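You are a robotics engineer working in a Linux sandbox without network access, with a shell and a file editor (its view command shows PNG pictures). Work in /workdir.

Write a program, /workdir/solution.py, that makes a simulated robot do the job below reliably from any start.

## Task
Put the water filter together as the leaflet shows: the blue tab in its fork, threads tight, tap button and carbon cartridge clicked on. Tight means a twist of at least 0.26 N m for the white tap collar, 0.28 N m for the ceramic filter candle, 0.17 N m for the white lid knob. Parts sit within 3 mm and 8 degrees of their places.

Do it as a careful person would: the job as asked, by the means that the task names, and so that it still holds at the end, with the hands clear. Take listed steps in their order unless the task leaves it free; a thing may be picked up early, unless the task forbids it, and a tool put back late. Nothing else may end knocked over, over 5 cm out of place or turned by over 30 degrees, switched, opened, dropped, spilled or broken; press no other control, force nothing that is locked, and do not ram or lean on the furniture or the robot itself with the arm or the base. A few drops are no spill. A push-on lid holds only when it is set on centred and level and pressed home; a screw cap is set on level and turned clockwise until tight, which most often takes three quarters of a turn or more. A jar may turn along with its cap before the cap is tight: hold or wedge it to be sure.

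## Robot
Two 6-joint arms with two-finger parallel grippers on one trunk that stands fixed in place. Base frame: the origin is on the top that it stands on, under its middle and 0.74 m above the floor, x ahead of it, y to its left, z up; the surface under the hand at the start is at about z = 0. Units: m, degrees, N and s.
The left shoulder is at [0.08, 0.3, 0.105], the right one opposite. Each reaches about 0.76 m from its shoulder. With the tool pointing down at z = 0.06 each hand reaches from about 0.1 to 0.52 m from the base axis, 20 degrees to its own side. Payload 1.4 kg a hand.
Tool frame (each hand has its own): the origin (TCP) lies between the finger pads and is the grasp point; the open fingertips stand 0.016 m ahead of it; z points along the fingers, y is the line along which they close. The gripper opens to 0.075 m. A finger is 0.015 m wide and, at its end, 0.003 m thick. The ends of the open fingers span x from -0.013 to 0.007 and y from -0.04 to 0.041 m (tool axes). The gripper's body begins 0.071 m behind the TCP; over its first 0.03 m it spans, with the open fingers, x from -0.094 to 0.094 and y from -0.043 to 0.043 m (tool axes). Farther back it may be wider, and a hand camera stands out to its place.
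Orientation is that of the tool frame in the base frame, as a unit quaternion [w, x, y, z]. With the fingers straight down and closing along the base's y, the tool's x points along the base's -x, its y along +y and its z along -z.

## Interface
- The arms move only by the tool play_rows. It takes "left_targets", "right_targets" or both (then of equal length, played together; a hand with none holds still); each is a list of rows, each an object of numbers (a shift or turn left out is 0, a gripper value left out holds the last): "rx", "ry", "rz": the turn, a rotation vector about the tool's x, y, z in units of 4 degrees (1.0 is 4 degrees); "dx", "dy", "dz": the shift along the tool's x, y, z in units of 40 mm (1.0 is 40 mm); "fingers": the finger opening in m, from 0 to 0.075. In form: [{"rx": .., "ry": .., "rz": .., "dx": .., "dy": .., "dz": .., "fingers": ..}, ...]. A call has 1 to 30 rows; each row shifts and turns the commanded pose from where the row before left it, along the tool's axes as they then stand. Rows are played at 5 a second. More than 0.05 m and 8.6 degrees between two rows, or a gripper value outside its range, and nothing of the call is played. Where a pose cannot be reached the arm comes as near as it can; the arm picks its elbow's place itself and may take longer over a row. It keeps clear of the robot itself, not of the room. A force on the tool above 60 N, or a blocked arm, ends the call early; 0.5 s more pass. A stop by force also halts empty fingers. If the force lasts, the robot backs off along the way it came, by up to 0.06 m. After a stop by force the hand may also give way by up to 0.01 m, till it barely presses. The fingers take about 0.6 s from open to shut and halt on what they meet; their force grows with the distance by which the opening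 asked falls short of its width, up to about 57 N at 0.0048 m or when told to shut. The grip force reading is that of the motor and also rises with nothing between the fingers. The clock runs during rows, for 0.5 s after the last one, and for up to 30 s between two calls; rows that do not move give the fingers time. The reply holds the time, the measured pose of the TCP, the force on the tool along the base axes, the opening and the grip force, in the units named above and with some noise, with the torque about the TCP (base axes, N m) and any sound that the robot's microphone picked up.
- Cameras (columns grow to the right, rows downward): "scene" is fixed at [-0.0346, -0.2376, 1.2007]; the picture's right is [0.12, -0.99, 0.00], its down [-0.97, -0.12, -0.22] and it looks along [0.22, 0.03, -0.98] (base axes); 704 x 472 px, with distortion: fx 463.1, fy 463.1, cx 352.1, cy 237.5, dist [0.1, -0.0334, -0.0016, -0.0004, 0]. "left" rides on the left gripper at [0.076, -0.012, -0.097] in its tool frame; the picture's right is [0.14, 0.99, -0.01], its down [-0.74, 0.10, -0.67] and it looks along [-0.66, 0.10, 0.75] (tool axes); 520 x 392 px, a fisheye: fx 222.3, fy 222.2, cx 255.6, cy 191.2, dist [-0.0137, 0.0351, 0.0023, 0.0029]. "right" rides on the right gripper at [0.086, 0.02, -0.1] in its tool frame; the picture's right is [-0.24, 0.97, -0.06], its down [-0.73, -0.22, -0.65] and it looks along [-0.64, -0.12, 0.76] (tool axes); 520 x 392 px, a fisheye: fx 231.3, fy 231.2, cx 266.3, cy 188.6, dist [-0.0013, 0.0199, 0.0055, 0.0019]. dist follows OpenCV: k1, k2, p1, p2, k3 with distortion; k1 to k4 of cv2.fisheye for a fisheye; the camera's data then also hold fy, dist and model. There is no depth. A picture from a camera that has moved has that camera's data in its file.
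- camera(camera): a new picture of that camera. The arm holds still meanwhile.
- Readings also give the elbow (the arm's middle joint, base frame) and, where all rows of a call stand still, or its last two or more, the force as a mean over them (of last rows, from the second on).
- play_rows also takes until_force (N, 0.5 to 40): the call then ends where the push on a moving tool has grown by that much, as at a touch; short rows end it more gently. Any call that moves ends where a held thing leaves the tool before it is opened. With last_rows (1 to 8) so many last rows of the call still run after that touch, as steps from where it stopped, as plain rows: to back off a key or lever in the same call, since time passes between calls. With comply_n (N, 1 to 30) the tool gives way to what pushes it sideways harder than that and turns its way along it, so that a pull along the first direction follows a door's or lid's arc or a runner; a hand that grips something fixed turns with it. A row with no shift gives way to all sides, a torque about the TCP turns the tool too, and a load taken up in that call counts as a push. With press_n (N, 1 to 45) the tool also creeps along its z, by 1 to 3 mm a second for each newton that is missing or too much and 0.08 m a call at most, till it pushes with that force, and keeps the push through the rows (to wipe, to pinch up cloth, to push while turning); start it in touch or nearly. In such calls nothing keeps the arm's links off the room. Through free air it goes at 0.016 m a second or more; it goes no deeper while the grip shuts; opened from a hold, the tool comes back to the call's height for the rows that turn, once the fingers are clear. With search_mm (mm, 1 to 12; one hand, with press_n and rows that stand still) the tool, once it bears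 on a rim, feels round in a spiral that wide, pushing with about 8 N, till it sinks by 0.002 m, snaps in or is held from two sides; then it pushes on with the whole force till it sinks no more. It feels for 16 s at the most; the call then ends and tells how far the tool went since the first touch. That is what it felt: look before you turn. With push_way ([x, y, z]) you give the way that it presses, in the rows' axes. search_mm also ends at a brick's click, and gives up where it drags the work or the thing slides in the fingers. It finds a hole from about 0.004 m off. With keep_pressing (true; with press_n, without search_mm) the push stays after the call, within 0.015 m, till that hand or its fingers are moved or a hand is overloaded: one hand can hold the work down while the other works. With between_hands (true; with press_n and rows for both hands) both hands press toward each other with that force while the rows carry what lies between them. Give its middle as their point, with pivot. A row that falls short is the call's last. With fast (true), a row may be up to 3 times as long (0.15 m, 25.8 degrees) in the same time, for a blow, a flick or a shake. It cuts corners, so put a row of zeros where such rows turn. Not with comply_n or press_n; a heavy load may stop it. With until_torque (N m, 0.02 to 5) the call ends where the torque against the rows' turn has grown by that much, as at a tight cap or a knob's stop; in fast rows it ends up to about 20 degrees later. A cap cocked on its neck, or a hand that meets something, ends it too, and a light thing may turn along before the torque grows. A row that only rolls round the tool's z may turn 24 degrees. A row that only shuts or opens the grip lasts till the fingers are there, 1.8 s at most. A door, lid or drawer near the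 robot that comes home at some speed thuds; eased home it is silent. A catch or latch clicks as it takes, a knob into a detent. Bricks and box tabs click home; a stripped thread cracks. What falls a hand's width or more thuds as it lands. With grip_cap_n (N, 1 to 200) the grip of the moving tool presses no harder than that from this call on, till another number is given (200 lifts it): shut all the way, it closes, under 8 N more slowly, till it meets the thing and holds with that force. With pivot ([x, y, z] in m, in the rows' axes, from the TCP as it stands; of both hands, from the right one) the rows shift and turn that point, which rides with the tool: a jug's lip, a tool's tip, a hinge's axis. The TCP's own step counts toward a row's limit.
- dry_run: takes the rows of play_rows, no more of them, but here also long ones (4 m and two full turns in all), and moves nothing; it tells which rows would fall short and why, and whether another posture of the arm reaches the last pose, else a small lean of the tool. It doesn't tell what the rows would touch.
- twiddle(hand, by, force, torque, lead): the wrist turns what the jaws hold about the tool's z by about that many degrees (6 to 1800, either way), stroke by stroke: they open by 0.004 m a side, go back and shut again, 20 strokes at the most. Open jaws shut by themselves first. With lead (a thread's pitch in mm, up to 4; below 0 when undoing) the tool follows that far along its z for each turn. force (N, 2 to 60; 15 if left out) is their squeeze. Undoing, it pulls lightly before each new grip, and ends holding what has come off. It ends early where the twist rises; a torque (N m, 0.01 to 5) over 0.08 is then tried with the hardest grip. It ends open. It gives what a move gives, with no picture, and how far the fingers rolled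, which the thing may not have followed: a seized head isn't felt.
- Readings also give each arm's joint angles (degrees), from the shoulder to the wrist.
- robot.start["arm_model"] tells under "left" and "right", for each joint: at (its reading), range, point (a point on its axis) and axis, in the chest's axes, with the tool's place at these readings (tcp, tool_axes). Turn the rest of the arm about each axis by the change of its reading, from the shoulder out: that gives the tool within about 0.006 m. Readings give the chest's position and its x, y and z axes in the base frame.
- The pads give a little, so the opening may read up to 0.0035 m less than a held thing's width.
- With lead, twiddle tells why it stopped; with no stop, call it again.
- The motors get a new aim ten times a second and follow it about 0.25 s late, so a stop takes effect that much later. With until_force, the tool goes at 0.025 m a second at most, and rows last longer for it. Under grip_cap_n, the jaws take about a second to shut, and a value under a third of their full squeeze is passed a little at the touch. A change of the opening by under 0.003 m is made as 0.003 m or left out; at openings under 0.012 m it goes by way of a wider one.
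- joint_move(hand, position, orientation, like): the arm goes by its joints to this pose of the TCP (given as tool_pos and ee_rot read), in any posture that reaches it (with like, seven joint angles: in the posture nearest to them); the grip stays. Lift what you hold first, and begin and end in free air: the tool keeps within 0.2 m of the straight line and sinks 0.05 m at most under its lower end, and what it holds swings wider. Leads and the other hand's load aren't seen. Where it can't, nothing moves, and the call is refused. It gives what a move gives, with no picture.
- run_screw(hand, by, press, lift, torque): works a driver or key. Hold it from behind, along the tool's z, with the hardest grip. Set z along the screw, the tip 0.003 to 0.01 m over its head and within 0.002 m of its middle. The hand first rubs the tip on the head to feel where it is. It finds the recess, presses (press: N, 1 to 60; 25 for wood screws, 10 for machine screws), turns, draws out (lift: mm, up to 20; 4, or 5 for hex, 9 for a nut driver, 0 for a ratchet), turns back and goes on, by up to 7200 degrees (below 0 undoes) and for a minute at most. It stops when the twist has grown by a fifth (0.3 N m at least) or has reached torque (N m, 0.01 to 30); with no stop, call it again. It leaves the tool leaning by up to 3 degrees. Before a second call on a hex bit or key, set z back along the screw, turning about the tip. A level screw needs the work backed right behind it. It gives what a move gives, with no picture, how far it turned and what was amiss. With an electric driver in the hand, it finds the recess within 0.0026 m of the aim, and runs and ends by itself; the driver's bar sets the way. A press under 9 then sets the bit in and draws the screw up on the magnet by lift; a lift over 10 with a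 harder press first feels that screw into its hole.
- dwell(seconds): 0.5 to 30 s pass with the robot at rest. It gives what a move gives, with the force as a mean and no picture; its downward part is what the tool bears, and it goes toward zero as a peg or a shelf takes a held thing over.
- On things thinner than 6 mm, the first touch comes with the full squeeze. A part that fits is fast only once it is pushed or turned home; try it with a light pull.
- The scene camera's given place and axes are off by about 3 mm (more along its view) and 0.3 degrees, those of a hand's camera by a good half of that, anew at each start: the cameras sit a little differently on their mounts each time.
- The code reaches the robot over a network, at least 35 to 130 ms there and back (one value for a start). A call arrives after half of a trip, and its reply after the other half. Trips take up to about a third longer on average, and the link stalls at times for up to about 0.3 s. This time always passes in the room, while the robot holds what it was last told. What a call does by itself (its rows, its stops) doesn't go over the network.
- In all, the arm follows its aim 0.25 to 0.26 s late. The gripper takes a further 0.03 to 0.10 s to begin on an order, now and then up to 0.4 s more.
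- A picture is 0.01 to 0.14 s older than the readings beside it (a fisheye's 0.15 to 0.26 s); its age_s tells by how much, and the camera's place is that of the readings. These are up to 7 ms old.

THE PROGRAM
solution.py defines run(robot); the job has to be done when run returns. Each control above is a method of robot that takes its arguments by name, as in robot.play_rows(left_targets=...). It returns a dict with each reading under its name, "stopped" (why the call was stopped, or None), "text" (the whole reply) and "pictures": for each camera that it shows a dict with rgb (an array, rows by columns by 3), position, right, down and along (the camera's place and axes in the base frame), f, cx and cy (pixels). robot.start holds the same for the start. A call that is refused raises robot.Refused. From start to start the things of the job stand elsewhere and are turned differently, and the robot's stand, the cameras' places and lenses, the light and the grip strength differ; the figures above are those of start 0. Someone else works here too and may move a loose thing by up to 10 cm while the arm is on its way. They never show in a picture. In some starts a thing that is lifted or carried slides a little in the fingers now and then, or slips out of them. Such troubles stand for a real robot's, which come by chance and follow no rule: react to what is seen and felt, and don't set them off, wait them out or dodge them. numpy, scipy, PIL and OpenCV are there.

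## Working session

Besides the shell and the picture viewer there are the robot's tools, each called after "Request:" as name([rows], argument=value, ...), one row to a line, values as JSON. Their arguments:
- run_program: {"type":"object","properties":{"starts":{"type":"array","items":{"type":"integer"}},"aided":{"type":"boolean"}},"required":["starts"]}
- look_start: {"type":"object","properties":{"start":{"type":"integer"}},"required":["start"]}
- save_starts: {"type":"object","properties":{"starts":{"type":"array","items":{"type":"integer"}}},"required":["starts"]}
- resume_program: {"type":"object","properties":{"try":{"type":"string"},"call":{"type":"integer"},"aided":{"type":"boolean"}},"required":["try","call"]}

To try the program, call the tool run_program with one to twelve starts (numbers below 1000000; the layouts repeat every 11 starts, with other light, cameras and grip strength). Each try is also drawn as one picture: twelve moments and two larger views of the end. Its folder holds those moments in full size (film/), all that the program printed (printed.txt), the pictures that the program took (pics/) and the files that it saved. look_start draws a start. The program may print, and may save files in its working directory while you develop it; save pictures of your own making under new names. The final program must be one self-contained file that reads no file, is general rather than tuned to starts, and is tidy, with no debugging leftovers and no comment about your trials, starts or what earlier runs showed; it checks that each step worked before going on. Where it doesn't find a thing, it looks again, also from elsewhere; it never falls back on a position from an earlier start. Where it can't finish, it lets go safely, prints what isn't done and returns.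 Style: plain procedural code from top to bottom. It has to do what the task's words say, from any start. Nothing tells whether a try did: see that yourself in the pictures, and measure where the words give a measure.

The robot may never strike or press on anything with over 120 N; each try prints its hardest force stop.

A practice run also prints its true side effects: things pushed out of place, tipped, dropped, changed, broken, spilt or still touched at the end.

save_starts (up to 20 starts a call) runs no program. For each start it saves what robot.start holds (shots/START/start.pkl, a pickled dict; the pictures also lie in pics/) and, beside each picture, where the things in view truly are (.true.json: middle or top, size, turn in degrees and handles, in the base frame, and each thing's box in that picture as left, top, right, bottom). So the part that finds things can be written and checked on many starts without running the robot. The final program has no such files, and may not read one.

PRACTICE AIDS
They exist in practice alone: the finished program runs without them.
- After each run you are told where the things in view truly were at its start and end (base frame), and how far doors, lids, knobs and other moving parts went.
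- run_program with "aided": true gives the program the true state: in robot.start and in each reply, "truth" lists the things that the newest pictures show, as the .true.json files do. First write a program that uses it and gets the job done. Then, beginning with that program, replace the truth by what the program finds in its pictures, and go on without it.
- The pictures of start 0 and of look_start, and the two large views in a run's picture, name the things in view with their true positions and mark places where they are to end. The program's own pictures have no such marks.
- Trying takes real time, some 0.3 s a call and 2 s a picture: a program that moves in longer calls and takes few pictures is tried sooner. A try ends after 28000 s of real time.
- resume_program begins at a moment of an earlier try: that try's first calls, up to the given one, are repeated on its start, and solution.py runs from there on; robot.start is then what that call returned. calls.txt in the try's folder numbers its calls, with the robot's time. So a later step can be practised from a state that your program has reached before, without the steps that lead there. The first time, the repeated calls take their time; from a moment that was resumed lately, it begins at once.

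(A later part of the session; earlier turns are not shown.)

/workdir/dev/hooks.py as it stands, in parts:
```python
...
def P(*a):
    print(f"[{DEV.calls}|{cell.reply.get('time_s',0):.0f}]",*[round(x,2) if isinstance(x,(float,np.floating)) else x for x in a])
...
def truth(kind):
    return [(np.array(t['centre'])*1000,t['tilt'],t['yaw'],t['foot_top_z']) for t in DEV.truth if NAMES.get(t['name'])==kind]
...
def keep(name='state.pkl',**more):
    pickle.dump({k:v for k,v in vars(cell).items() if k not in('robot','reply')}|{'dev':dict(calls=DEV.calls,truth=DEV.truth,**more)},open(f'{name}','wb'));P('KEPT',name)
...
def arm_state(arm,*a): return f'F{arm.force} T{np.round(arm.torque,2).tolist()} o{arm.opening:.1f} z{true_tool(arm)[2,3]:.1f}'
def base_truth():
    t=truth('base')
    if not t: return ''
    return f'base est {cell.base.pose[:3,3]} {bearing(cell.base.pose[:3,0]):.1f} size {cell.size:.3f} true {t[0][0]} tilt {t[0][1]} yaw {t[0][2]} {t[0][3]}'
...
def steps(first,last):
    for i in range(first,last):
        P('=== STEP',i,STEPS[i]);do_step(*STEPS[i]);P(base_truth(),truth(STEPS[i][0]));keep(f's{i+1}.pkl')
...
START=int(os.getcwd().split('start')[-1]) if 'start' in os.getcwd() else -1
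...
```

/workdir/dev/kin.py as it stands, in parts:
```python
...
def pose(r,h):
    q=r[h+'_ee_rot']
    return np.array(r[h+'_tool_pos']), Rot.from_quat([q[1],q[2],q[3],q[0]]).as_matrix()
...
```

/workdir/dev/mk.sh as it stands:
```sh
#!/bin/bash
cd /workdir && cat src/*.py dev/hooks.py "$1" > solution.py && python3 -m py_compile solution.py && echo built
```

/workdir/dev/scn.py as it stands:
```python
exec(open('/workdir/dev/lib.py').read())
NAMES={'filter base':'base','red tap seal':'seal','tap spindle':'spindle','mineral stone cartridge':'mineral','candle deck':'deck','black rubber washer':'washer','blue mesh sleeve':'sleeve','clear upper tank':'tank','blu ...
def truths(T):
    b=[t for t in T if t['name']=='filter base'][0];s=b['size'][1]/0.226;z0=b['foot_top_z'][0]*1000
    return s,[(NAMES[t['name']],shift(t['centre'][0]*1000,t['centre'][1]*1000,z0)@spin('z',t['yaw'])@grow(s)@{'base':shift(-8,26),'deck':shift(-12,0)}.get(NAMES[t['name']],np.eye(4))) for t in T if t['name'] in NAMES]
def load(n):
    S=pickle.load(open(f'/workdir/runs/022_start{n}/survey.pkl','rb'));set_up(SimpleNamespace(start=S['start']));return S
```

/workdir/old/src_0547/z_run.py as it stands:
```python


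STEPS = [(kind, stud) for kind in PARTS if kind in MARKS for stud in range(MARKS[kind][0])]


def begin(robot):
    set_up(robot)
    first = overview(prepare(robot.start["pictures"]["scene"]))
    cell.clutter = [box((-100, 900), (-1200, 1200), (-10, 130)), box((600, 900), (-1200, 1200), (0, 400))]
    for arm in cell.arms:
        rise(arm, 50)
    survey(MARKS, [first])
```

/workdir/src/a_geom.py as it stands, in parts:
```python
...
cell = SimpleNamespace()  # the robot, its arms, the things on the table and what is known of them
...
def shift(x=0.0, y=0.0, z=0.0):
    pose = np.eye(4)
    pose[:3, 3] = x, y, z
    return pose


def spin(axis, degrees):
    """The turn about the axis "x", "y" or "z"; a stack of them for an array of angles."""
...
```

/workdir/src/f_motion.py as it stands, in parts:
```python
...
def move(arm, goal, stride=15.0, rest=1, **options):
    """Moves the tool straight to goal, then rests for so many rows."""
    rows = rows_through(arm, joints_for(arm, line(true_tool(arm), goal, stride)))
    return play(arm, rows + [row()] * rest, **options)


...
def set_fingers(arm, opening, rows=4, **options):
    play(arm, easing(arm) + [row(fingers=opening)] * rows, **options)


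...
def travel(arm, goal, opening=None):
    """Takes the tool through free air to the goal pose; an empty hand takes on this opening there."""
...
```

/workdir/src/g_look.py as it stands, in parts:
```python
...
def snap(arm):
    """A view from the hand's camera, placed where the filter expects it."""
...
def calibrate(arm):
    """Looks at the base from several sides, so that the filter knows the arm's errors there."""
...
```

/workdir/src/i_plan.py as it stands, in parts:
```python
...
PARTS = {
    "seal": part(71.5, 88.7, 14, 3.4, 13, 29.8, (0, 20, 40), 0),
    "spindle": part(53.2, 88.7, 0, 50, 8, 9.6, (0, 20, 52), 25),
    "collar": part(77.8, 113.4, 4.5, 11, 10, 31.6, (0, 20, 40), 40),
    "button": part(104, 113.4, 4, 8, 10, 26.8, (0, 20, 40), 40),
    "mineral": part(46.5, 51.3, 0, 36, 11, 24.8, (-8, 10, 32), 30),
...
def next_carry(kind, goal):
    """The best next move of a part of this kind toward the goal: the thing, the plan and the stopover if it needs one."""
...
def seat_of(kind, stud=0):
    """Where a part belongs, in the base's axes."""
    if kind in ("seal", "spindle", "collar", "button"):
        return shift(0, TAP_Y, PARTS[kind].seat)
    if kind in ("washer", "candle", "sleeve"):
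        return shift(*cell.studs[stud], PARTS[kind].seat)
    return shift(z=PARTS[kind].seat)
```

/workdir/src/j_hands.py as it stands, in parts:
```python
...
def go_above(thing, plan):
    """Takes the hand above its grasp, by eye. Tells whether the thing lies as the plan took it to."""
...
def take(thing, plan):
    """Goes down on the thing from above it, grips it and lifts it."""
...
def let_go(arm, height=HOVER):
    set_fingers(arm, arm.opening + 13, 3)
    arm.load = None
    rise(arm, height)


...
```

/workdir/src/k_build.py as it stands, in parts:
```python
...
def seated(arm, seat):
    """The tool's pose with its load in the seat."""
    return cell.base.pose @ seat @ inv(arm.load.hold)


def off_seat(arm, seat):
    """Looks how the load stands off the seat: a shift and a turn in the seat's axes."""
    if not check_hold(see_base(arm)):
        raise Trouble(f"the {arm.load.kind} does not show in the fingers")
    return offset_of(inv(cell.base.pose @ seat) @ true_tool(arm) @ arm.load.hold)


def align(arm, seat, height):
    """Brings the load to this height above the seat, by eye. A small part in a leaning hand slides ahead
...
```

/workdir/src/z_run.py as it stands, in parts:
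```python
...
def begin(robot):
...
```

```bash
cd /workdir && grep -l "seal" runs/*/log.txt | head -30; grep -h "grip .* seal" runs/*/log.txt | cut -c1-160 | head -30; cat /tmp/t6.py; cat dev/par.py; nproc; free -g
```

```text
runs/033_start7/log.txt
runs/035_start3/log.txt
runs/035_start5/log.txt
[26|70] grip right seal 0 0 -> None F[-4.5 -1.1  7.1] T[-0.02, -0.03, 0.0] o25.3 z11.2
[69|151] grip right seal 0 0 -> None F[-1.6 -0.6  3.8] T[-0.05, 0.07, 0.0] o25.0 z11.2
exec(open('/workdir/dev/scn.py').read());exec(open('/workdir/src/z_run.py').read().split('def begin')[0])
for n in map(int,sys.argv[1:]):
    S=load(n);vars(cell).update(pickle.load(open(f'/tmp/cell{n}.pkl','rb')));cell.clutter[1]['pose'][0,2]=0.2;s,T=truths(S['truth']);out=[];t0=time.time()
    for k,q in T:
        if missing(k) and k!='candle' and all(norm(q[:2,3]-t.pose[:2,3])>25 for t in cell.things): cell.things.append(new_thing(k,q))
    for kind,stud in STEPS:
        seat=seat_of(kind,stud);loose=[t for t in cell.things if t.kind==kind];tag='none'
        if loose:
            PL=[planner(t,cell.base.pose@seat,True) for t in loose]
            ways=[(p,t) for t,pl in zip(loose,PL) if (p:=pl(t.pose))];tag=''
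            if not ways:
                for t,pl in zip(loose,PL):
                    if stop:=stopover(t,pl):
                        t.pose=stop[0];tag=f'VIA{stop[1].arm.name[0]}{stop[1].merit:.0f}t{stop[1].tilt:.0f}w{stop[1].way}r{stop[1].pick:.0f}({t.pose[0,3]:.0f},{t.pose[1,3]:.0f})';ways=[(pl(t.pose),t)];break
            if ways:
                p,t=max(ways,key=lambda w:w[0].merit);tag+=f'{p.arm.name[0]}{p.merit:.0f}t{p.tilt:.0f}'+(f'/{p.stroke:.0f}' if p.stroke else '');cell.things.remove(t)
            else: tag='FAIL'+str([t.pose[:2,3].round() for t in loose]);cell.things.remove(loose[0])
        add_to_filter(kind,seat,np.zeros(6));out.append(kind[:3]+':'+tag)
    print(n,cell.base.pose[:2,3].round(),f'{time.time()-t0:.0f}s',' '.join(out),flush=True)
PAR=dict(
 washer=dict(R=17,r=6,h=5,c=6.8),
 seal=dict(R=15,r=11,h=5),
 button=dict(R=13.5,h=14.5,H=18,m=17),
 collar=dict(R=15.5,r=5,h=20),
 sleeve=dict(R=23,r=20,h=69,b1=62,b0=4),
 carbon=dict(R=27.3,h=29,t=25,e=26.5,b=6),
 mineral=dict(R=27.3,H=40,rb=12,rt=10.5,hb=38.5,h=29,b1=25,b0=5),
 spindle=dict(H=61,rt=3.3,r=5,hc=59,f1=37,f0=34,R=9.5,r0=5.5),
 lid=dict(H=47,rt=2.6,r=3.8,hc=45.8,hb=34,rb=12.5,h0=20,R=87,e1=12,e0=8),
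 deck=dict(H=45,rp=8,h=20,r1=80,r2=79,h2=19,e1=14,e0=9,R=87,sr=47,s0=5,sh=37,st=4,sc=36,tx=111,ty=11,t1=14,t0=10),
 tank=dict(R=84,r=81,h=116),
 base=dict(R=84,Rf=85,Rb=87,r=81,f=45,s0=28,s1=32,sh=50,H=120,d=124,tb=5.5,tn=10.5,th=90,ts=68,tR=15.5,t0=35,fx0=84,fx1=104,fy=17,fi=12,fz0=104,fz1=116,fz2=129,px=90),
 knob=dict(R=17,rt=13,H=30,e1=27,e0=17,r=12),
 candle=dict(R=19,b=16,s=72,rs=13,hs=79,rc=12.5,H=93,ri=5.5),
)
STUDS=(60,180,300)
def build(n,p):
    g=type('o',(),p)
    if n=='washer': return [lathe([(g.c,g.h,.5),(g.R,g.h,1),(g.R,0,1),(g.r,0,1),(g.r,g.h-.8,0)])]
    if n=='seal': return [lathe([(g.r,g.h,1),(g.R,g.h,1),(g.R,0,1),(g.r,0,1)])]
    if n=='button': return [lathe([(0,g.H,0),(7,g.m,0),(g.R,g.h,1),(g.R,0,1),(0,0,0)])]
    if n=='collar': return [lathe([(g.r,g.h,1),(g.R,g.h,1),(g.R,0,1),(g.r,0,0)])]
    if n=='sleeve': return [lathe([(g.r,g.h,1),(g.R,g.h,1),(g.R,g.b1,1),(g.R,g.b0,1),(g.R,0,1),(g.r,0,0)])]
    if n=='carbon': return [lathe([(0,g.h,0),(g.t,g.h,.5),(g.R,g.e,0),(g.R,g.b,1),(g.R,0,1),(0,0,0)])]
    if n=='mineral': return [lathe([(0,g.H,0),(g.rt,g.H,.5),(g.rb,g.hb,.5),(g.rb,g.h,.5),(g.R,g.h,1),(g.R,g.b1,1),(g.R,g.b0,1),(g.R,0,1),(0,0,0)])]
    if n=='spindle': return [lathe([(0,g.H,0),(g.rt,g.H,1),(g.r,g.hc,1),(g.r,g.f1,1),(g.R,g.f1,1),(g.R,g.f0,1),(g.r0,g.f0,0),(g.r0,0,1),(0,0,0)])]
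    if n=='lid': return [lathe([(0,g.H,0),(g.rt,g.H,1),(g.r,g.hc,0),(g.r,g.hb,1),(g.rb,g.hb,1),(g.rb,g.h0,1),(g.R,g.e1,1),(g.R,g.e0,1),(80,g.e0,0),(80,0,0),(0,0,0)])]
    if n=='deck': return [lathe([(0,g.H,0),(g.rp,g.H,1),(g.rp,g.h,1),(g.r2,g.h,1),(g.r1,g.h2,0),(g.r1,g.e1,.5),(g.R,g.e1,1),(g.R,g.e0,1),(80,g.e0,0),(80,0,0),(0,0,0)]),box((84,g.tx),(-g.ty,g.ty),(g.t0,g.t1))]+[lathe([(0,g.sh,0),(g.st,g.sh,1),(g.s0,g.sc,0),(g.s0,g.h,1),(0,g.h,0)],g.sr*np.cos(np.radians(a)),g.sr*np.sin(np.radians(a))) for a in STUDS]
    if n=='tank': return [lathe([(g.r,g.h,1),(g.R,g.h,1),(g.R,0,1),(g.r,0,0)],clear=True)]
    if n=='base': return [lathe([(0,g.f,0),(g.s0,g.f,1),(g.s0,g.sh,1),(g.s1,g.sh,1),(g.s1,g.f,1),(g.Rf,g.f,1),(g.Rb,0,1),(0,0,0)]),lathe([(g.r,g.H,1),(g.R,g.H,1),(g.R,g.f,0),(g.r,g.f,0)],clear=True),
        lathe([(g.tb,g.th,1),(g.tn,g.th,1),(g.tn,g.ts,1),(g.tR,g.ts,1),(g.tR,g.t0,1),(g.tb,g.t0,0)],0,-g.d),box((g.fx0,g.fx1),(-g.fy,g.fy),(g.fz0,g.fz1))]+[box((g.px,g.fx1),(s*g.fi,s*g.fy),(g.fz1,g.fz2)) for s in(1,-1)]
    if n=='knob': return [lathe([(0,g.H,0),(g.rt,g.H,.5),(g.R,g.e1,1),(g.R,g.e0,1),(g.r,g.e0,0),(g.r,0,1),(0,0,0)])]
    if n=='candle': return [lathe([(0,g.H,0),(g.rc,g.H,1),(g.rc,g.hs,1),(g.rs,g.hs,0),(g.R,g.s,0),(g.R,g.b,1),(g.R,0,1),(g.ri,0,1),(g.ri,10,0),(0,10,0)])]
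2
               total        used        free      shared  buff/cache   available
Mem:               3           0           3           0           0           3
Swap:              0           0           0
```

```bash
cd /workdir && cat > exp/e27.py <<'E'
def experiment(robot):
    PARTS['seal'].squeeze={5:4,0:6,1:10,6:2.5}[START]
    PARTS['seal'].rests=10
    begin(robot)
    steps(0,6)
ATTEMPTS=2
E
dev/mk.sh exp/e27.py; for f in /tmp/t4.py /tmp/t5.py /tmp/t7.py /tmp/t8.py; do echo "# $f"; head -c 900 $f; done
```

```text
built
# /tmp/t4.py
exec(open('/workdir/dev/scn.py').read())
import itertools
poses=[(h,r,z,t) for h in (-25,35,60,85,105,130) for r,z,t in ((270,250,40),(350,250,40),(420,240,50))]
zone=(np.abs(MAP[...,:2]-(260,0))<(210,650)).all(-1)
for y in (300,-300): zone&=(np.abs(MAP[...,:2]-(62,y))>(62,128)).any(-1)
H={}
for n in range(11):
    S=load(n);v=prepare(S['scene']);v.levels={}
    def hid(): return ndimage.binary_dilation(from_above(v,np.uint8(silhouette(v,arm_shape(cell.arms[0])+arm_shape(cell.arms[1]),1)),12)>0,iterations=5)[zone][::5]
    H.setdefault('s',[]).append(hid())
    for p in poses:
        for a in cell.arms: a.joints=joints_of(a,a.foot@spin('z',p[0]*a.side)@tool_at((p[1],0,p[2]),0,p[3]))
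        H.setdefault(p,[]).append(hid())
H={k:np.array(x) for k,x in H.items()}
for m in (1,2,3):
    R=sorted((round(100*np.all([H['s']]+[H[p] for p in c],0).mean(),2),c) for c in itertools.combinations(pos# /tmp/t5.py
exec(open('/workdir/dev/scn.py').read());exec(open('/workdir/src/z_run.py').read())
for n in map(int,sys.argv[1:]):
    S=load(n);V=[];cell.clutter=[]
    for reply,pic in((S['start'],S['start']['pictures']['scene']),(S['reply'],S['scene'])):
        note(reply);V.append(overview(prepare(pic)))
    find_things(V);cell.base=[t for t in cell.things if t.kind=='base'][0]
    pickle.dump({k:v for k,v in vars(cell).items() if k not in('robot','reply')},open(f'/tmp/cell{n}.pkl','wb'))
    im=np.clip(from_above(V[1],V[1].rgb)*200,0,255).astype(np.uint8);im[cell.clutter[0]['map']==0,1]//=3;im[cell.clutter[1]['map']==0,2]//=4;im[~cell.bare,0]//=2
    cv2.imwrite(f'/tmp/clut{n}.png',im[::-1,::-1,::-1]);print(n,[k for k in MARKS if missing(k)])
# /tmp/t7.py
exec(open('/workdir/dev/scn.py').read());exec(open('/workdir/src/z_run.py').read().split('def begin')[0])
def diag(t,tilts,turns,ways=(1,),top=3):
    o=[];pose=t.pose
    groups={'clut0':cell.clutter[:1],'clut1':cell.clutter[1:],'stand':STAND,**{x.kind+str(x.number):placed(x.shape,x.pose) for x in cell.things if x is not t}}
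    for arm in cell.arms:
      for way in ways:
        for tilt in tilts:
            tools=grasp_of(t.kind,pose,turns,tilt,way);J=np.array([joints_for(arm,shift(z=l)@tools) for l in (0,HOVER)]);m=joint_margin(J).min(0)
            ok=m>0
            if not ok.any(): continue
            g=np.full(len(m),-99.);g[ok]=clearance(arm,J[:,ok].reshape(-1,6),open_width(t.kind),obstacles(t)).reshape(2,-1).min(0)
            i=np.minimum(m,g).argmax();o.append((min(m[i],g[i]),arm,way,tilt,turns[i],m[i],g[i],J[:,i]))
    for _,arm,way,tilt,turn,m,g,J in sorted(o,key=lambda # /tmp/t8.py
exec(open('/tmp/t7.py').read().split("if __name__")[0])
import json
for n,kind,xy in((6,'candle',(520,106)),(2,'candle',(596,-17)),(4,'candle',(475,196)),(5,'candle',(523,206)),(8,'washer',(559,50))):
    at(n,kind);t=min([t for t in cell.things if t.kind==kind],key=lambda t:norm(t.pose[:2,3]-xy));print(n,kind,t.pose[:2,3],bearing(t.pose[:3,2]))
    cell.clutter[1]['pose'][0,2]=0.22
    if t.lying:
        for h in (25,40,55,68):
            PARTS['candle'].height=h;print('  h',h);diag(t,np.arange(38,143,4),np.arange(-24,25,6.),(1,-1),1)
    else: diag(t,np.arange(-40,65,4),TURNS)
S=load(3);print([(t['name'],t['size'],t['tilt']) for t in S['truth']])
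```

Request:
run_program(starts=[5,0,1,6], aided=true)

```text
start 5: the program ran to its end; ended at 116 s after 41 calls; force stops 0; side effects: filter seal is still touched; picture: runs/036_start5/film.png
truly, at the start (base frame, m): filter base middle [0.354, 0.237, 0.049], turned -97.0 degrees; red tap seal middle [0.479, -0.211, -0.006], turned -123.0 degrees; tap spindle middle [0.309, -0.053, 0.019], turned 138.0 degrees; mineral stone cartridge middle [0.149, 0.233, 0.01], turned -113.0 degrees; candle deck middle [0.622, 0.634, 0.012], turned -89.0 degrees; black rubber washer middle [0.265, 0.102, -0.006], turned -126.0 degrees; blue mesh sleeve middle [0.175, 0.336, 0.023], turned 33.0 degrees; black rubber washer middle [0.06, 0.1, -0.006], turned -149.0 degrees; blue mesh sleeve middle [0.338, -0.107, 0.023], turned -107.0 degrees; black rubber washer middle [0.163, 0.151, -0.006], turned 130.0 degrees; blue mesh sleeve middle [0.267, 0.481, 0.023], turned 176.0 degrees; clear upper tank middle [0.559, 0.359, 0.043], turned -90.0 degrees; blue filter lid middle [0.469, -0.062, 0.013], turned 23.0 degrees; white tap collar middle [0.106, 0.527, 0.001], turned -155.0 degrees; blue tap button middle [0.269, 0.558, 0.0], turned -17.0 degrees; black carbon cartridge middle [0.402, 0.625, 0.005], turned -156.0 degrees
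truly, at the end (base frame, m): filter base middle [0.354, 0.237, 0.049], turned -97.0 degrees; red tap seal middle [0.48, -0.213, -0.006], turned -125.0 degrees; tap spindle middle [0.309, -0.053, 0.019], turned 138.0 degrees; mineral stone cartridge middle [0.149, 0.233, 0.01], turned -113.0 degrees; candle deck middle [0.622, 0.634, 0.012], turned -89.0 degrees; black rubber washer middle [0.265, 0.102, -0.006], turned -126.0 degrees; blue mesh sleeve middle [0.175, 0.336, 0.023], turned 33.0 degrees; black rubber washer middle [0.06, 0.1, -0.006], turned -149.0 degrees; blue mesh sleeve middle [0.338, -0.107, 0.023], turned -107.0 degrees; black rubber washer middle [0.163, 0.151, -0.006], turned 130.0 degrees; blue mesh sleeve middle [0.267, 0.481, 0.023], turned 176.0 degrees; clear upper tank middle [0.559, 0.359, 0.043], turned -90.0 degrees; blue filter lid middle [0.469, -0.062, 0.013], turned 23.0 degrees; white tap collar middle [0.106, 0.527, 0.001], turned -155.0 degrees; blue tap button middle [0.269, 0.558, 0.0], turned -17.0 degrees; black carbon cartridge middle [0.402, 0.625, 0.005], turned -156.0 degrees
Trouble('the seal could not be fitted')

start 0: the program ran to its end; ended at 122 s after 46 calls; force stops 0; side effects: filter seal is still touched; picture: runs/036_start0/film.png
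truly, at the start (base frame, m): filter base middle [0.398, -0.194, 0.064], turned -82.0 degrees; red tap seal middle [0.329, -0.494, 0.002], turned -167.0 degrees; tap spindle middle [0.161, 0.115, 0.03], turned 110.0 degrees; mineral stone cartridge middle [0.317, 0.211, 0.02], turned -126.0 degrees; candle deck middle [0.486, -0.393, 0.022], turned -86.0 degrees; black rubber washer middle [0.283, -0.512, 0.002], turned -174.0 degrees; blue mesh sleeve middle [0.151, -0.019, 0.034], turned -142.0 degrees; black rubber washer middle [0.081, -0.131, 0.002], turned 48.0 degrees; blue mesh sleeve middle [0.116, -0.574, 0.034], turned -171.0 degrees; black rubber washer middle [0.034, 0.11, 0.002], turned 176.0 degrees; blue mesh sleeve middle [0.418, -0.643, 0.034], turned -134.0 degrees; clear upper tank middle [0.469, 0.047, 0.058], turned 0.0 degrees; blue filter lid middle [0.427, 0.297, 0.023], turned 59.0 degrees; white tap collar middle [0.213, -0.066, 0.01], turned -69.0 degrees; blue tap button middle [0.363, -0.07, 0.009], turned -110.0 degrees; black carbon cartridge middle [0.29, 0.137, 0.015], turned 42.0 degrees
truly, at the end (base frame, m): filter base middle [0.398, -0.194, 0.064], turned -82.0 degrees; red tap seal middle [0.282, -0.462, 0.238], turned -169.0 degrees; tap spindle middle [0.161, 0.115, 0.03], turned 110.0 degrees; mineral stone cartridge middle [0.317, 0.211, 0.02], turned -126.0 degrees; candle deck middle [0.486, -0.393, 0.022], turned -86.0 degrees; black rubber washer middle [0.283, -0.512, 0.002], turned -174.0 degrees; blue mesh sleeve middle [0.151, -0.019, 0.034], turned -142.0 degrees; black rubber washer middle [0.081, -0.131, 0.002], turned 48.0 degrees; blue mesh sleeve middle [0.116, -0.574, 0.034], turned -171.0 degrees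; black rubber washer middle [0.034, 0.11, 0.002], turned 176.0 degrees; blue mesh sleeve middle [0.418, -0.643, 0.034], turned -134.0 degrees; clear upper tank middle [0.469, 0.047, 0.058], turned 0.0 degrees; blue filter lid middle [0.427, 0.297, 0.023], turned 59.0 degrees; white tap collar middle [0.213, -0.066, 0.01], turned -69.0 degrees; blue tap button middle [0.363, -0.07, 0.009], turned -110.0 degrees; black carbon cartridge middle [0.29, 0.137, 0.015], turned 42.0 degrees
Trouble('the seal could not be fitted')

start 1: the program ran to its end; ended at 105 s after 39 calls; force stops 0; side effects: filter seal is still touched; picture: runs/036_start1/film.png
truly, at the start (base frame, m): filter base middle [0.375, -0.085, 0.055], turned -92.0 degrees; red tap seal middle [0.402, -0.522, -0.007], turned -153.0 degrees; tap spindle middle [0.152, 0.049, 0.021], turned 112.0 degrees; mineral stone cartridge middle [0.315, 0.079, 0.011], turned -59.0 degrees; candle deck middle [0.494, 0.333, 0.013], turned -74.0 degrees; black rubber washer middle [0.318, -0.426, -0.007], turned -156.0 degrees; blue mesh sleeve middle [0.539, 0.001, 0.025], turned -160.0 degrees; black rubber washer middle [0.121, 0.121, -0.007], turned 76.0 degrees; blue mesh sleeve middle [0.228, -0.465, 0.025], turned 158.0 degrees; black rubber washer middle [0.189, -0.243, -0.007], turned 2.0 degrees; blue mesh sleeve middle [0.496, -0.498, 0.025], turned 3.0 degrees; clear upper tank middle [0.477, 0.133, 0.049], turned -70.0 degrees; blue filter lid middle [0.481, -0.332, 0.014], turned -141.0 degrees; white tap collar middle [0.118, 0.215, 0.001], turned 51.0 degrees; blue tap button middle [0.26, 0.262, 0.0], turned -105.0 degrees; black carbon cartridge middle [0.263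, 0.35, 0.005], turned 139.0 degrees
truly, at the end (base frame, m): filter base middle [0.308, -0.091, 0.055], turned -96.0 degrees; red tap seal middle [0.281, -0.461, 0.236], turned -161.0 degrees; tap spindle middle [0.152, 0.049, 0.021], turned 112.0 degrees; mineral stone cartridge middle [0.315, 0.079, 0.011], turned -59.0 degrees; candle deck middle [0.494, 0.333, 0.013], turned -74.0 degrees; black rubber washer middle [0.318, -0.426, -0.007], turned -156.0 degrees; blue mesh sleeve middle [0.539, 0.001, 0.025], turned -160.0 degrees; black rubber washer middle [0.121, 0.121, -0.007], turned 76.0 degrees; blue mesh sleeve middle [0.228, -0.465, 0.025], turned 158.0 degrees; black rubber washer middle [0.189, -0.243, -0.007], turned 2.0 degrees; blue mesh sleeve middle [0.496, -0.498, 0.025], turned 3.0 degrees; clear upper tank middle [0.477, 0.133, 0.049], turned -70.0 degrees; blue filter lid middle [0.481, -0.332, 0.014], turned -141.0 degrees; white tap collar middle [0.118, 0.215, 0.001], turned 51.0 degrees; blue tap button middle [0.26, 0.262, 0.0], turned -105.0 degrees; black carbon cartridge middle [0.263, 0.35, 0.005], turned 139.0 degrees
Trouble('the seal could not be fitted')

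start 6: the program ran to its end; ended at 123 s after 44 calls; force stops 0; side effects: none; picture: runs/036_start6/film.png
truly, at the start (base frame, m): filter base middle [0.341, -0.016, 0.061], turned -78.0 degrees; red tap seal middle [0.172, -0.004, 0.001], turned -61.0 degrees; tap spindle middle [0.271, 0.136, 0.028], turned -157.0 degrees; mineral stone cartridge middle [0.338, 0.214, 0.018], turned -98.0 degrees; candle deck middle [0.508, 0.499, 0.021], turned -87.0 degrees; black rubber washer middle [0.202, 0.152, 0.001], turned -155.0 degrees; blue mesh sleeve middle [0.308, 0.333, 0.032], turned -130.0 degrees; black rubber washer middle [0.263, -0.179, 0.001], turned 176.0 degrees; blue mesh sleeve middle [0.369, -0.424, 0.032], turned 19.0 degrees; black rubber washer middle [0.207, -0.149, 0.001], turned -65.0 degrees; blue mesh sleeve middle [0.205, -0.398, 0.032], turned 137.0 degrees; clear upper tank middle [0.486, 0.231, 0.055], turned 175.0 degrees; blue filter lid middle [0.454, -0.236, 0.022], turned -30.0 degrees; white tap collar middle [0.354, 0.283, 0.009], turned -110.0 degrees; blue tap button middle [0.152, 0.076, 0.008], turned -144.0 degrees; black carbon cartridge middle [0.146, 0.404, 0.013], turned -171.0 degrees
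truly, at the end (base frame, m): filter base middle [0.341, -0.016, 0.061], turned -78.0 degrees; red tap seal middle [0.172, -0.005, 0.001], turned -61.0 degrees; tap spindle middle [0.271, 0.136, 0.028], turned -157.0 degrees; mineral stone cartridge middle [0.338, 0.214, 0.018], turned -98.0 degrees; candle deck middle [0.508, 0.499, 0.021], turned -87.0 degrees; black rubber washer middle [0.202, 0.152, 0.001], turned -155.0 degrees; blue mesh sleeve middle [0.308, 0.333, 0.032], turned -130.0 degrees; black rubber washer middle [0.263, -0.179, 0.001], turned 176.0 degrees; blue mesh sleeve middle [0.369, -0.424, 0.032], turned 19.0 degrees; black rubber washer middle [0.207, -0.149, 0.001], turned -65.0 degrees; blue mesh sleeve middle [0.205, -0.398, 0.032], turned 137.0 degrees; clear upper tank middle [0.486, 0.231, 0.055], turned 175.0 degrees; blue filter lid middle [0.454, -0.236, 0.022], turned -30.0 degrees; white tap collar middle [0.354, 0.283, 0.009], turned -110.0 degrees; blue tap button middle [0.152, 0.076, 0.008], turned -144.0 degrees; black carbon cartridge middle [0.146, 0.404, 0.013], turned -171.0 degrees
Trouble('the seal could not be fitted')
```

```bash
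cd /workdir && for s in 5 0 1 6; do echo "## $s"; sed -e 's/  */ /g' runs/036_start$s/log.txt | grep -v -e '^ File' -e '^ ' | cut -c1-200 | tail -n +3; done
```

```text
## 5
[5|10] next_carry seal [275.4 255.4 62.1] -> (seal[ 484. -208. 0.] plan(right w0 t40 10>170 sFalse m23) None)
[16|56] calibrate right -> None base est [380.9 239.3 -1.4] -97.5 size 0.874 true [354. 237. 49.] tilt 0 yaw -97.0 [-0.008, 0.106]
[18|60] go_above seal[ 481. -212. -5.] plan(right w0 t40 10>170 sFalse m23) -> True
[23|68] lower right [ 476.5 -212.5 11.3] 3 -> -0.7 F[-3.3 -0.3 7. ] T[-0.14, -0.02, -0.12] o42.0 z10.6
seal: the fingers missed the seal
[31|86] survey (seal) -> None missing ['washer', 'mineral']
[31|86] next_carry seal [275.6 255.6 58.2] -> (seal[ 486. -210. -5.] plan(right w0 t40 10>160 sFalse m23) None)
[36|106] go_above seal[ 483. -212. -5.] plan(right w0 t40 10>160 sFalse m23) -> True
[40|112] lower right [ 477.8 -212.6 10.8] 3 -> 1.0 F[-2.8 0. 4.2] T[-0.05, -0.01, -0.04] o42.5 z11.8
seal: the fingers missed the seal
Traceback (most recent call last):
<run_path>.Trouble: the seal could not be fitted
real 138 cpu 40 {'play_rows': [28, 59, 111], 'camera': [10, 9, 0], 'play_rows+press': [3, 3, 4]}
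## 0
[10|44] next_carry seal [ 310.4 -201.8 71.3] -> (seal[ 340. -496. 0.] plan(right w0 t20 -30>100 sFalse m30) None)
[21|67] calibrate right -> None base est [ 425.4 -183. 1.1] -82.0 size 0.996 true [ 398. -194. 64.] tilt 0 yaw -82.0 [0.0, 0.129]
[25|73] go_above seal[ 334. -496. 1.] plan(right w0 t20 -30>100 sFalse m30) -> True
[30|79] lower right [ 333.7 -496.3 18.3] 3 -> 0.2 F[0.1 0. 2.9] T[-0.12, 0.08, -0.04] o45.9 z18.5
seal: the fingers missed the seal
[46|122] survey (seal) -> None missing ['seal', 'candle']
seal: no seal is to be seen
Traceback (most recent call last):
<run_path>.Trouble: the seal could not be fitted
real 167 cpu 51 {'play_rows': [33, 79, 120], 'camera': [12, 9, 0], 'play_rows+press': [1, 1, 2]}
## 1
[5|10] next_carry seal [277.9 -74.8 69.9] -> (seal[ 398. -518. 0.] plan(right w0 t20 -30>100 sFalse m28) None)
[16|54] calibrate right -> None base est [361.2 -80.1 -4.1] -92.3 size 0.996 true [308. -91. 55.] tilt 0 yaw -96.0 [-0.009, 0.12]
[20|60] go_above seal[ 399. -524. -5.] plan(right w0 t20 -30>100 sFalse m28) -> True
[23|64] lower right [ 399. -523.7 12.5] 3 -> 0.2 F[-0.8 1.2 2.6] T[-0.12, 0.02, -0.01] o46.0 z12.7
seal: the fingers missed the seal
[39|104] survey (seal) -> None missing ['seal']
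seal: no seal is to be seen
Traceback (most recent call last):
<run_path>.Trouble: the seal could not be fitted
real 148 cpu 43 {'play_rows': [27, 67, 103], 'camera': [11, 8, 0], 'play_rows+press': [1, 1, 1]}
## 6
[10|41] next_carry seal [248.5 -19.7 69.4] -> (seal[173. 5. 0.] plan(right w0 t20 70>100 sFalse m28) None)
[22|66] calibrate right -> None base est [365.7 -0.1 -0.4] -78.0 size 0.967 true [341. -16. 61.] tilt 0 yaw -78.0 [-0.001, 0.124]
[26|71] go_above seal[172. 2. -0.] plan(right w0 t20 70>100 sFalse m28) -> True
[28|74] lower right [172.1 1.3 16.7] 3 -> -0.0 F[0.4 0.1 3.4] T[-0.04, 0.15, 0.06] o45.0 z16.7
seal: the fingers missed the seal
[36|95] survey (seal) -> None missing ['knob', 'carbon']
[36|95] next_carry seal [248.8 -19.8 68.9] -> (seal[173. 5. -0.] plan(right w0 t20 70>100 sFalse m28) None)
[39|113] go_above seal[173. 2. -0.] plan(right w0 t20 70>100 sFalse m28) -> True
[42|117] lower right [172.6 2. 16.8] 3 -> -0.1 F[-0.3 -0.3 2.6] T[0.05, 0.06, 0.02] o44.3 z16.7
[43|122] grip right seal 2.5 0 -> None F[-0.4 -0.2 4.8] T[-0.05, 0.04, -0.02] o27.3 z16.5
[44|122] >> stopped in row 3 (right hand): the held thing left the tool; the commanded pose is now the measured one | stopped in row 3 (right hand)=the held thing left the tool; the commanded pose is 
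seal: the seal slipped out of the fingers
Traceback (most recent call last):
<run_path>.Trouble: the seal could not be fitted
real 148 cpu 41 {'play_rows': [30, 65, 119], 'camera': [11, 9, 0], 'play_rows+press': [2, 2, 3], 'play_rows+load': [1, 2, 1]}
```

View /workdir/runs/036_start1/fits00.jpg

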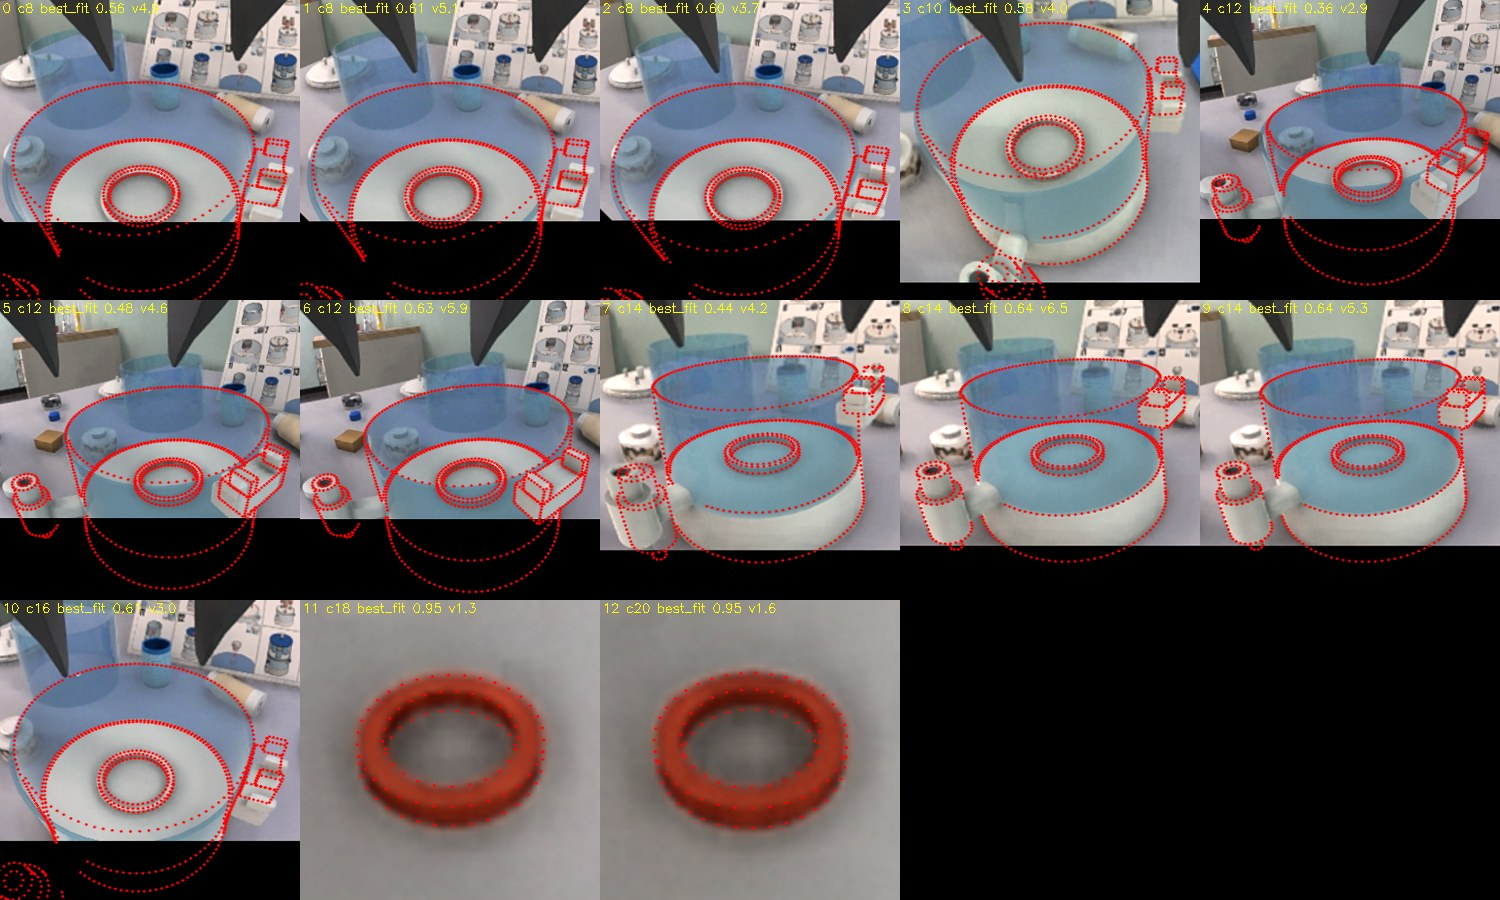

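```bash
cd /workdir && cat > exp/e28.py <<'E'
def experiment(robot):
    begin(robot)
    seat=seat_of('seal')
    thing,plan,stop=next_carry('seal',cell.base.pose@seat)
    calibrate(plan.arm)
    assert go_above(thing,plan) or go_above(thing,plan)
    keep('a.pkl',plan=dict(vars(plan),arm=plan.arm.name))
    global grip
    def grip(arm,kind,squeeze,askew=False):
        set_fingers(arm,PARTS[kind].width*cell.size-{5:3,0:2,1:4.5,6:3}[START],4,grip_cap_n=200);P('grip',arm_state(arm),cell.reply[arm.name+'_finger_force'])
    take(thing,plan);arm=plan.arm
    spec=PARTS['seal'];seat=seat@spin('z',plan.put)
    height = (spec.rim - spec.seat) * cell.size + 4
    travel(arm, shift(z=height + 9) @ seated(arm, seat))
    align(arm,seat,height)
    keep('b.pkl',plan=dict(vars(plan),arm=plan.arm.name))
    for h in (17,14,11,7,3):
        move(arm, shift(z=h * cell.size) @ seated(arm, seat), 3.0);P(h,arm_state(arm),cell.reply[arm.name+'_finger_force'])
        off_seat(arm,seat);P(truth('seal'))
    let_go(arm);snap(arm);P(truth('seal'),base_truth())
E
dev/mk.sh exp/e28.py
```

```text
built
```

Request:
run_program(starts=[5,0,1,6], aided=true)

```text
start 5: the program ran to its end; ended at 103 s after 46 calls; force stops 0; side effects: none; picture: runs/037_start5/film.png
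truly, at the start (base frame, m): filter base middle [0.354, 0.237, 0.049], turned -97.0 degrees; red tap seal middle [0.479, -0.211, -0.006], turned -123.0 degrees; tap spindle middle [0.309, -0.053, 0.019], turned 138.0 degrees; mineral stone cartridge middle [0.149, 0.233, 0.01], turned -113.0 degrees; candle deck middle [0.622, 0.634, 0.012], turned -89.0 degrees; black rubber washer middle [0.265, 0.102, -0.006], turned -126.0 degrees; blue mesh sleeve middle [0.175, 0.336, 0.023], turned 33.0 degrees; black rubber washer middle [0.06, 0.1, -0.006], turned -149.0 degrees; blue mesh sleeve middle [0.338, -0.107, 0.023], turned -107.0 degrees; black rubber washer middle [0.163, 0.151, -0.006], turned 130.0 degrees; blue mesh sleeve middle [0.267, 0.481, 0.023], turned 176.0 degrees; clear upper tank middle [0.559, 0.359, 0.043], turned -90.0 degrees; blue filter lid middle [0.469, -0.062, 0.013], turned 23.0 degrees; white tap collar middle [0.106, 0.527, 0.001], turned -155.0 degrees; blue tap button middle [0.269, 0.558, 0.0], turned -17.0 degrees; black carbon cartridge middle [0.402, 0.625, 0.005], turned -156.0 degrees
truly, at the end (base frame, m): filter base middle [0.355, 0.222, 0.049], turned -88.0 degrees; red tap seal middle [0.476, -0.212, -0.006], turned -125.0 degrees; tap spindle middle [0.309, -0.053, 0.019], turned 138.0 degrees; mineral stone cartridge middle [0.149, 0.233, 0.01], turned -113.0 degrees; candle deck middle [0.622, 0.634, 0.012], turned -89.0 degrees; black rubber washer middle [0.265, 0.102, -0.006], turned -126.0 degrees; blue mesh sleeve middle [0.175, 0.336, 0.023], turned 33.0 degrees; black rubber washer middle [0.06, 0.1, -0.006], turned -149.0 degrees; blue mesh sleeve middle [0.338, -0.107, 0.023], turned -107.0 degrees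; black rubber washer middle [0.163, 0.151, -0.006], turned 130.0 degrees; blue mesh sleeve middle [0.267, 0.481, 0.023], turned 176.0 degrees; clear upper tank middle [0.559, 0.359, 0.043], turned -90.0 degrees; blue filter lid middle [0.469, -0.062, 0.013], turned 23.0 degrees; white tap collar middle [0.106, 0.527, 0.001], turned -155.0 degrees; blue tap button middle [0.269, 0.558, 0.0], turned -17.0 degrees; black carbon cartridge middle [0.402, 0.625, 0.005], turned -156.0 degrees

start 0: the program ran to its end; ended at 103 s after 52 calls; force stops 0; side effects: none; picture: runs/037_start0/film.png
truly, at the start (base frame, m): filter base middle [0.398, -0.194, 0.064], turned -82.0 degrees; red tap seal middle [0.329, -0.494, 0.002], turned -167.0 degrees; tap spindle middle [0.161, 0.115, 0.03], turned 110.0 degrees; mineral stone cartridge middle [0.317, 0.211, 0.02], turned -126.0 degrees; candle deck middle [0.486, -0.393, 0.022], turned -86.0 degrees; black rubber washer middle [0.283, -0.512, 0.002], turned -174.0 degrees; blue mesh sleeve middle [0.151, -0.019, 0.034], turned -142.0 degrees; black rubber washer middle [0.081, -0.131, 0.002], turned 48.0 degrees; blue mesh sleeve middle [0.116, -0.574, 0.034], turned -171.0 degrees; black rubber washer middle [0.034, 0.11, 0.002], turned 176.0 degrees; blue mesh sleeve middle [0.418, -0.643, 0.034], turned -134.0 degrees; clear upper tank middle [0.469, 0.047, 0.058], turned 0.0 degrees; blue filter lid middle [0.427, 0.297, 0.023], turned 59.0 degrees; white tap collar middle [0.213, -0.066, 0.01], turned -69.0 degrees; blue tap button middle [0.363, -0.07, 0.009], turned -110.0 degrees; black carbon cartridge middle [0.29, 0.137, 0.015], turned 42.0 degrees
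truly, at the end (base frame, m): filter base middle [0.398, -0.195, 0.064], turned -83.0 degrees; red tap seal middle [0.299, -0.201, 0.089], turned -123.0 degrees; tap spindle middle [0.161, 0.115, 0.03], turned 110.0 degrees; mineral stone cartridge middle [0.317, 0.211, 0.02], turned -126.0 degrees; candle deck middle [0.486, -0.393, 0.022], turned -86.0 degrees; black rubber washer middle [0.283, -0.512, 0.002], turned -174.0 degrees; blue mesh sleeve middle [0.151, -0.019, 0.034], turned -142.0 degrees; black rubber washer middle [0.081, -0.131, 0.002], turned 48.0 degrees; blue mesh sleeve middle [0.116, -0.574, 0.034], turned -171.0 degrees; black rubber washer middle [0.034, 0.11, 0.002], turned 176.0 degrees; blue mesh sleeve middle [0.418, -0.643, 0.034], turned -134.0 degrees; clear upper tank middle [0.469, 0.047, 0.058], turned 0.0 degrees; blue filter lid middle [0.427, 0.297, 0.023], turned 59.0 degrees; white tap collar middle [0.213, -0.066, 0.01], turned -69.0 degrees; blue tap button middle [0.363, -0.07, 0.009], turned -110.0 degrees; black carbon cartridge middle [0.29, 0.137, 0.015], turned 42.0 degrees

start 1: the program ran to its end; ended at 94 s after 49 calls; force stops 0; side effects: none; picture: runs/037_start1/film.png
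truly, at the start (base frame, m): filter base middle [0.375, -0.085, 0.055], turned -92.0 degrees; red tap seal middle [0.402, -0.522, -0.007], turned -153.0 degrees; tap spindle middle [0.152, 0.049, 0.021], turned 112.0 degrees; mineral stone cartridge middle [0.315, 0.079, 0.011], turned -59.0 degrees; candle deck middle [0.494, 0.333, 0.013], turned -74.0 degrees; black rubber washer middle [0.318, -0.426, -0.007], turned -156.0 degrees; blue mesh sleeve middle [0.539, 0.001, 0.025], turned -160.0 degrees; black rubber washer middle [0.121, 0.121, -0.007], turned 76.0 degrees; blue mesh sleeve middle [0.228, -0.465, 0.025], turned 158.0 degrees; black rubber washer middle [0.189, -0.243, -0.007], turned 2.0 degrees; blue mesh sleeve middle [0.496, -0.498, 0.025], turned 3.0 degrees; clear upper tank middle [0.477, 0.133, 0.049], turned -70.0 degrees; blue filter lid middle [0.481, -0.332, 0.014], turned -141.0 degrees; white tap collar middle [0.118, 0.215, 0.001], turned 51.0 degrees; blue tap button middle [0.26, 0.262, 0.0], turned -105.0 degrees; black carbon cartridge middle [0.263, 0.35, 0.005], turned 139.0 degrees
truly, at the end (base frame, m): filter base middle [0.375, -0.085, 0.055], turned -92.0 degrees; red tap seal middle [0.276, -0.075, 0.077], turned -123.0 degrees; tap spindle middle [0.152, 0.049, 0.021], turned 112.0 degrees; mineral stone cartridge middle [0.315, 0.079, 0.011], turned -59.0 degrees; candle deck middle [0.494, 0.333, 0.013], turned -74.0 degrees; black rubber washer middle [0.318, -0.426, -0.007], turned -156.0 degrees; blue mesh sleeve middle [0.539, 0.001, 0.025], turned -160.0 degrees; black rubber washer middle [0.121, 0.121, -0.007], turned 76.0 degrees; blue mesh sleeve middle [0.228, -0.465, 0.025], turned 158.0 degrees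; black rubber washer middle [0.189, -0.243, -0.007], turned 2.0 degrees; blue mesh sleeve middle [0.496, -0.498, 0.025], turned 3.0 degrees; clear upper tank middle [0.477, 0.133, 0.049], turned -70.0 degrees; blue filter lid middle [0.481, -0.332, 0.014], turned -141.0 degrees; white tap collar middle [0.118, 0.215, 0.001], turned 51.0 degrees; blue tap button middle [0.26, 0.262, 0.0], turned -105.0 degrees; black carbon cartridge middle [0.263, 0.35, 0.005], turned 139.0 degrees

start 6: the program ran to its end; ended at 70 s after 24 calls; force stops 0; side effects: none; picture: runs/037_start6/film.png
truly, at the start (base frame, m): filter base middle [0.341, -0.016, 0.061], turned -78.0 degrees; red tap seal middle [0.172, -0.004, 0.001], turned -61.0 degrees; tap spindle middle [0.271, 0.136, 0.028], turned -157.0 degrees; mineral stone cartridge middle [0.338, 0.214, 0.018], turned -98.0 degrees; candle deck middle [0.508, 0.499, 0.021], turned -87.0 degrees; black rubber washer middle [0.202, 0.152, 0.001], turned -155.0 degrees; blue mesh sleeve middle [0.308, 0.333, 0.032], turned -130.0 degrees; black rubber washer middle [0.263, -0.179, 0.001], turned 176.0 degrees; blue mesh sleeve middle [0.369, -0.424, 0.032], turned 19.0 degrees; black rubber washer middle [0.207, -0.149, 0.001], turned -65.0 degrees; blue mesh sleeve middle [0.205, -0.398, 0.032], turned 137.0 degrees; clear upper tank middle [0.486, 0.231, 0.055], turned 175.0 degrees; blue filter lid middle [0.454, -0.236, 0.022], turned -30.0 degrees; white tap collar middle [0.354, 0.283, 0.009], turned -110.0 degrees; blue tap button middle [0.152, 0.076, 0.008], turned -144.0 degrees; black carbon cartridge middle [0.146, 0.404, 0.013], turned -171.0 degrees
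truly, at the end (base frame, m): filter base middle [0.341, -0.016, 0.061], turned -78.0 degrees; red tap seal middle [0.143, -0.074, 0.001], turned -61.0 degrees; tap spindle middle [0.271, 0.136, 0.028], turned -157.0 degrees; mineral stone cartridge middle [0.338, 0.214, 0.018], turned -98.0 degrees; candle deck middle [0.508, 0.499, 0.021], turned -87.0 degrees; black rubber washer middle [0.202, 0.152, 0.001], turned -155.0 degrees; blue mesh sleeve middle [0.308, 0.333, 0.032], turned -130.0 degrees; black rubber washer middle [0.263, -0.179, 0.001], turned 176.0 degrees; blue mesh sleeve middle [0.369, -0.424, 0.032], turned 19.0 degrees; black rubber washer middle [0.207, -0.149, 0.001], turned -65.0 degrees; blue mesh sleeve middle [0.205, -0.398, 0.032], turned 137.0 degrees; clear upper tank middle [0.486, 0.231, 0.055], turned 175.0 degrees; blue filter lid middle [0.454, -0.236, 0.022], turned -30.0 degrees; white tap collar middle [0.354, 0.283, 0.009], turned -110.0 degrees; blue tap button middle [0.152, 0.076, 0.008], turned -144.0 degrees; black carbon cartridge middle [0.146, 0.404, 0.013], turned -171.0 degrees
Lost('the seal is not where it was seen')
```

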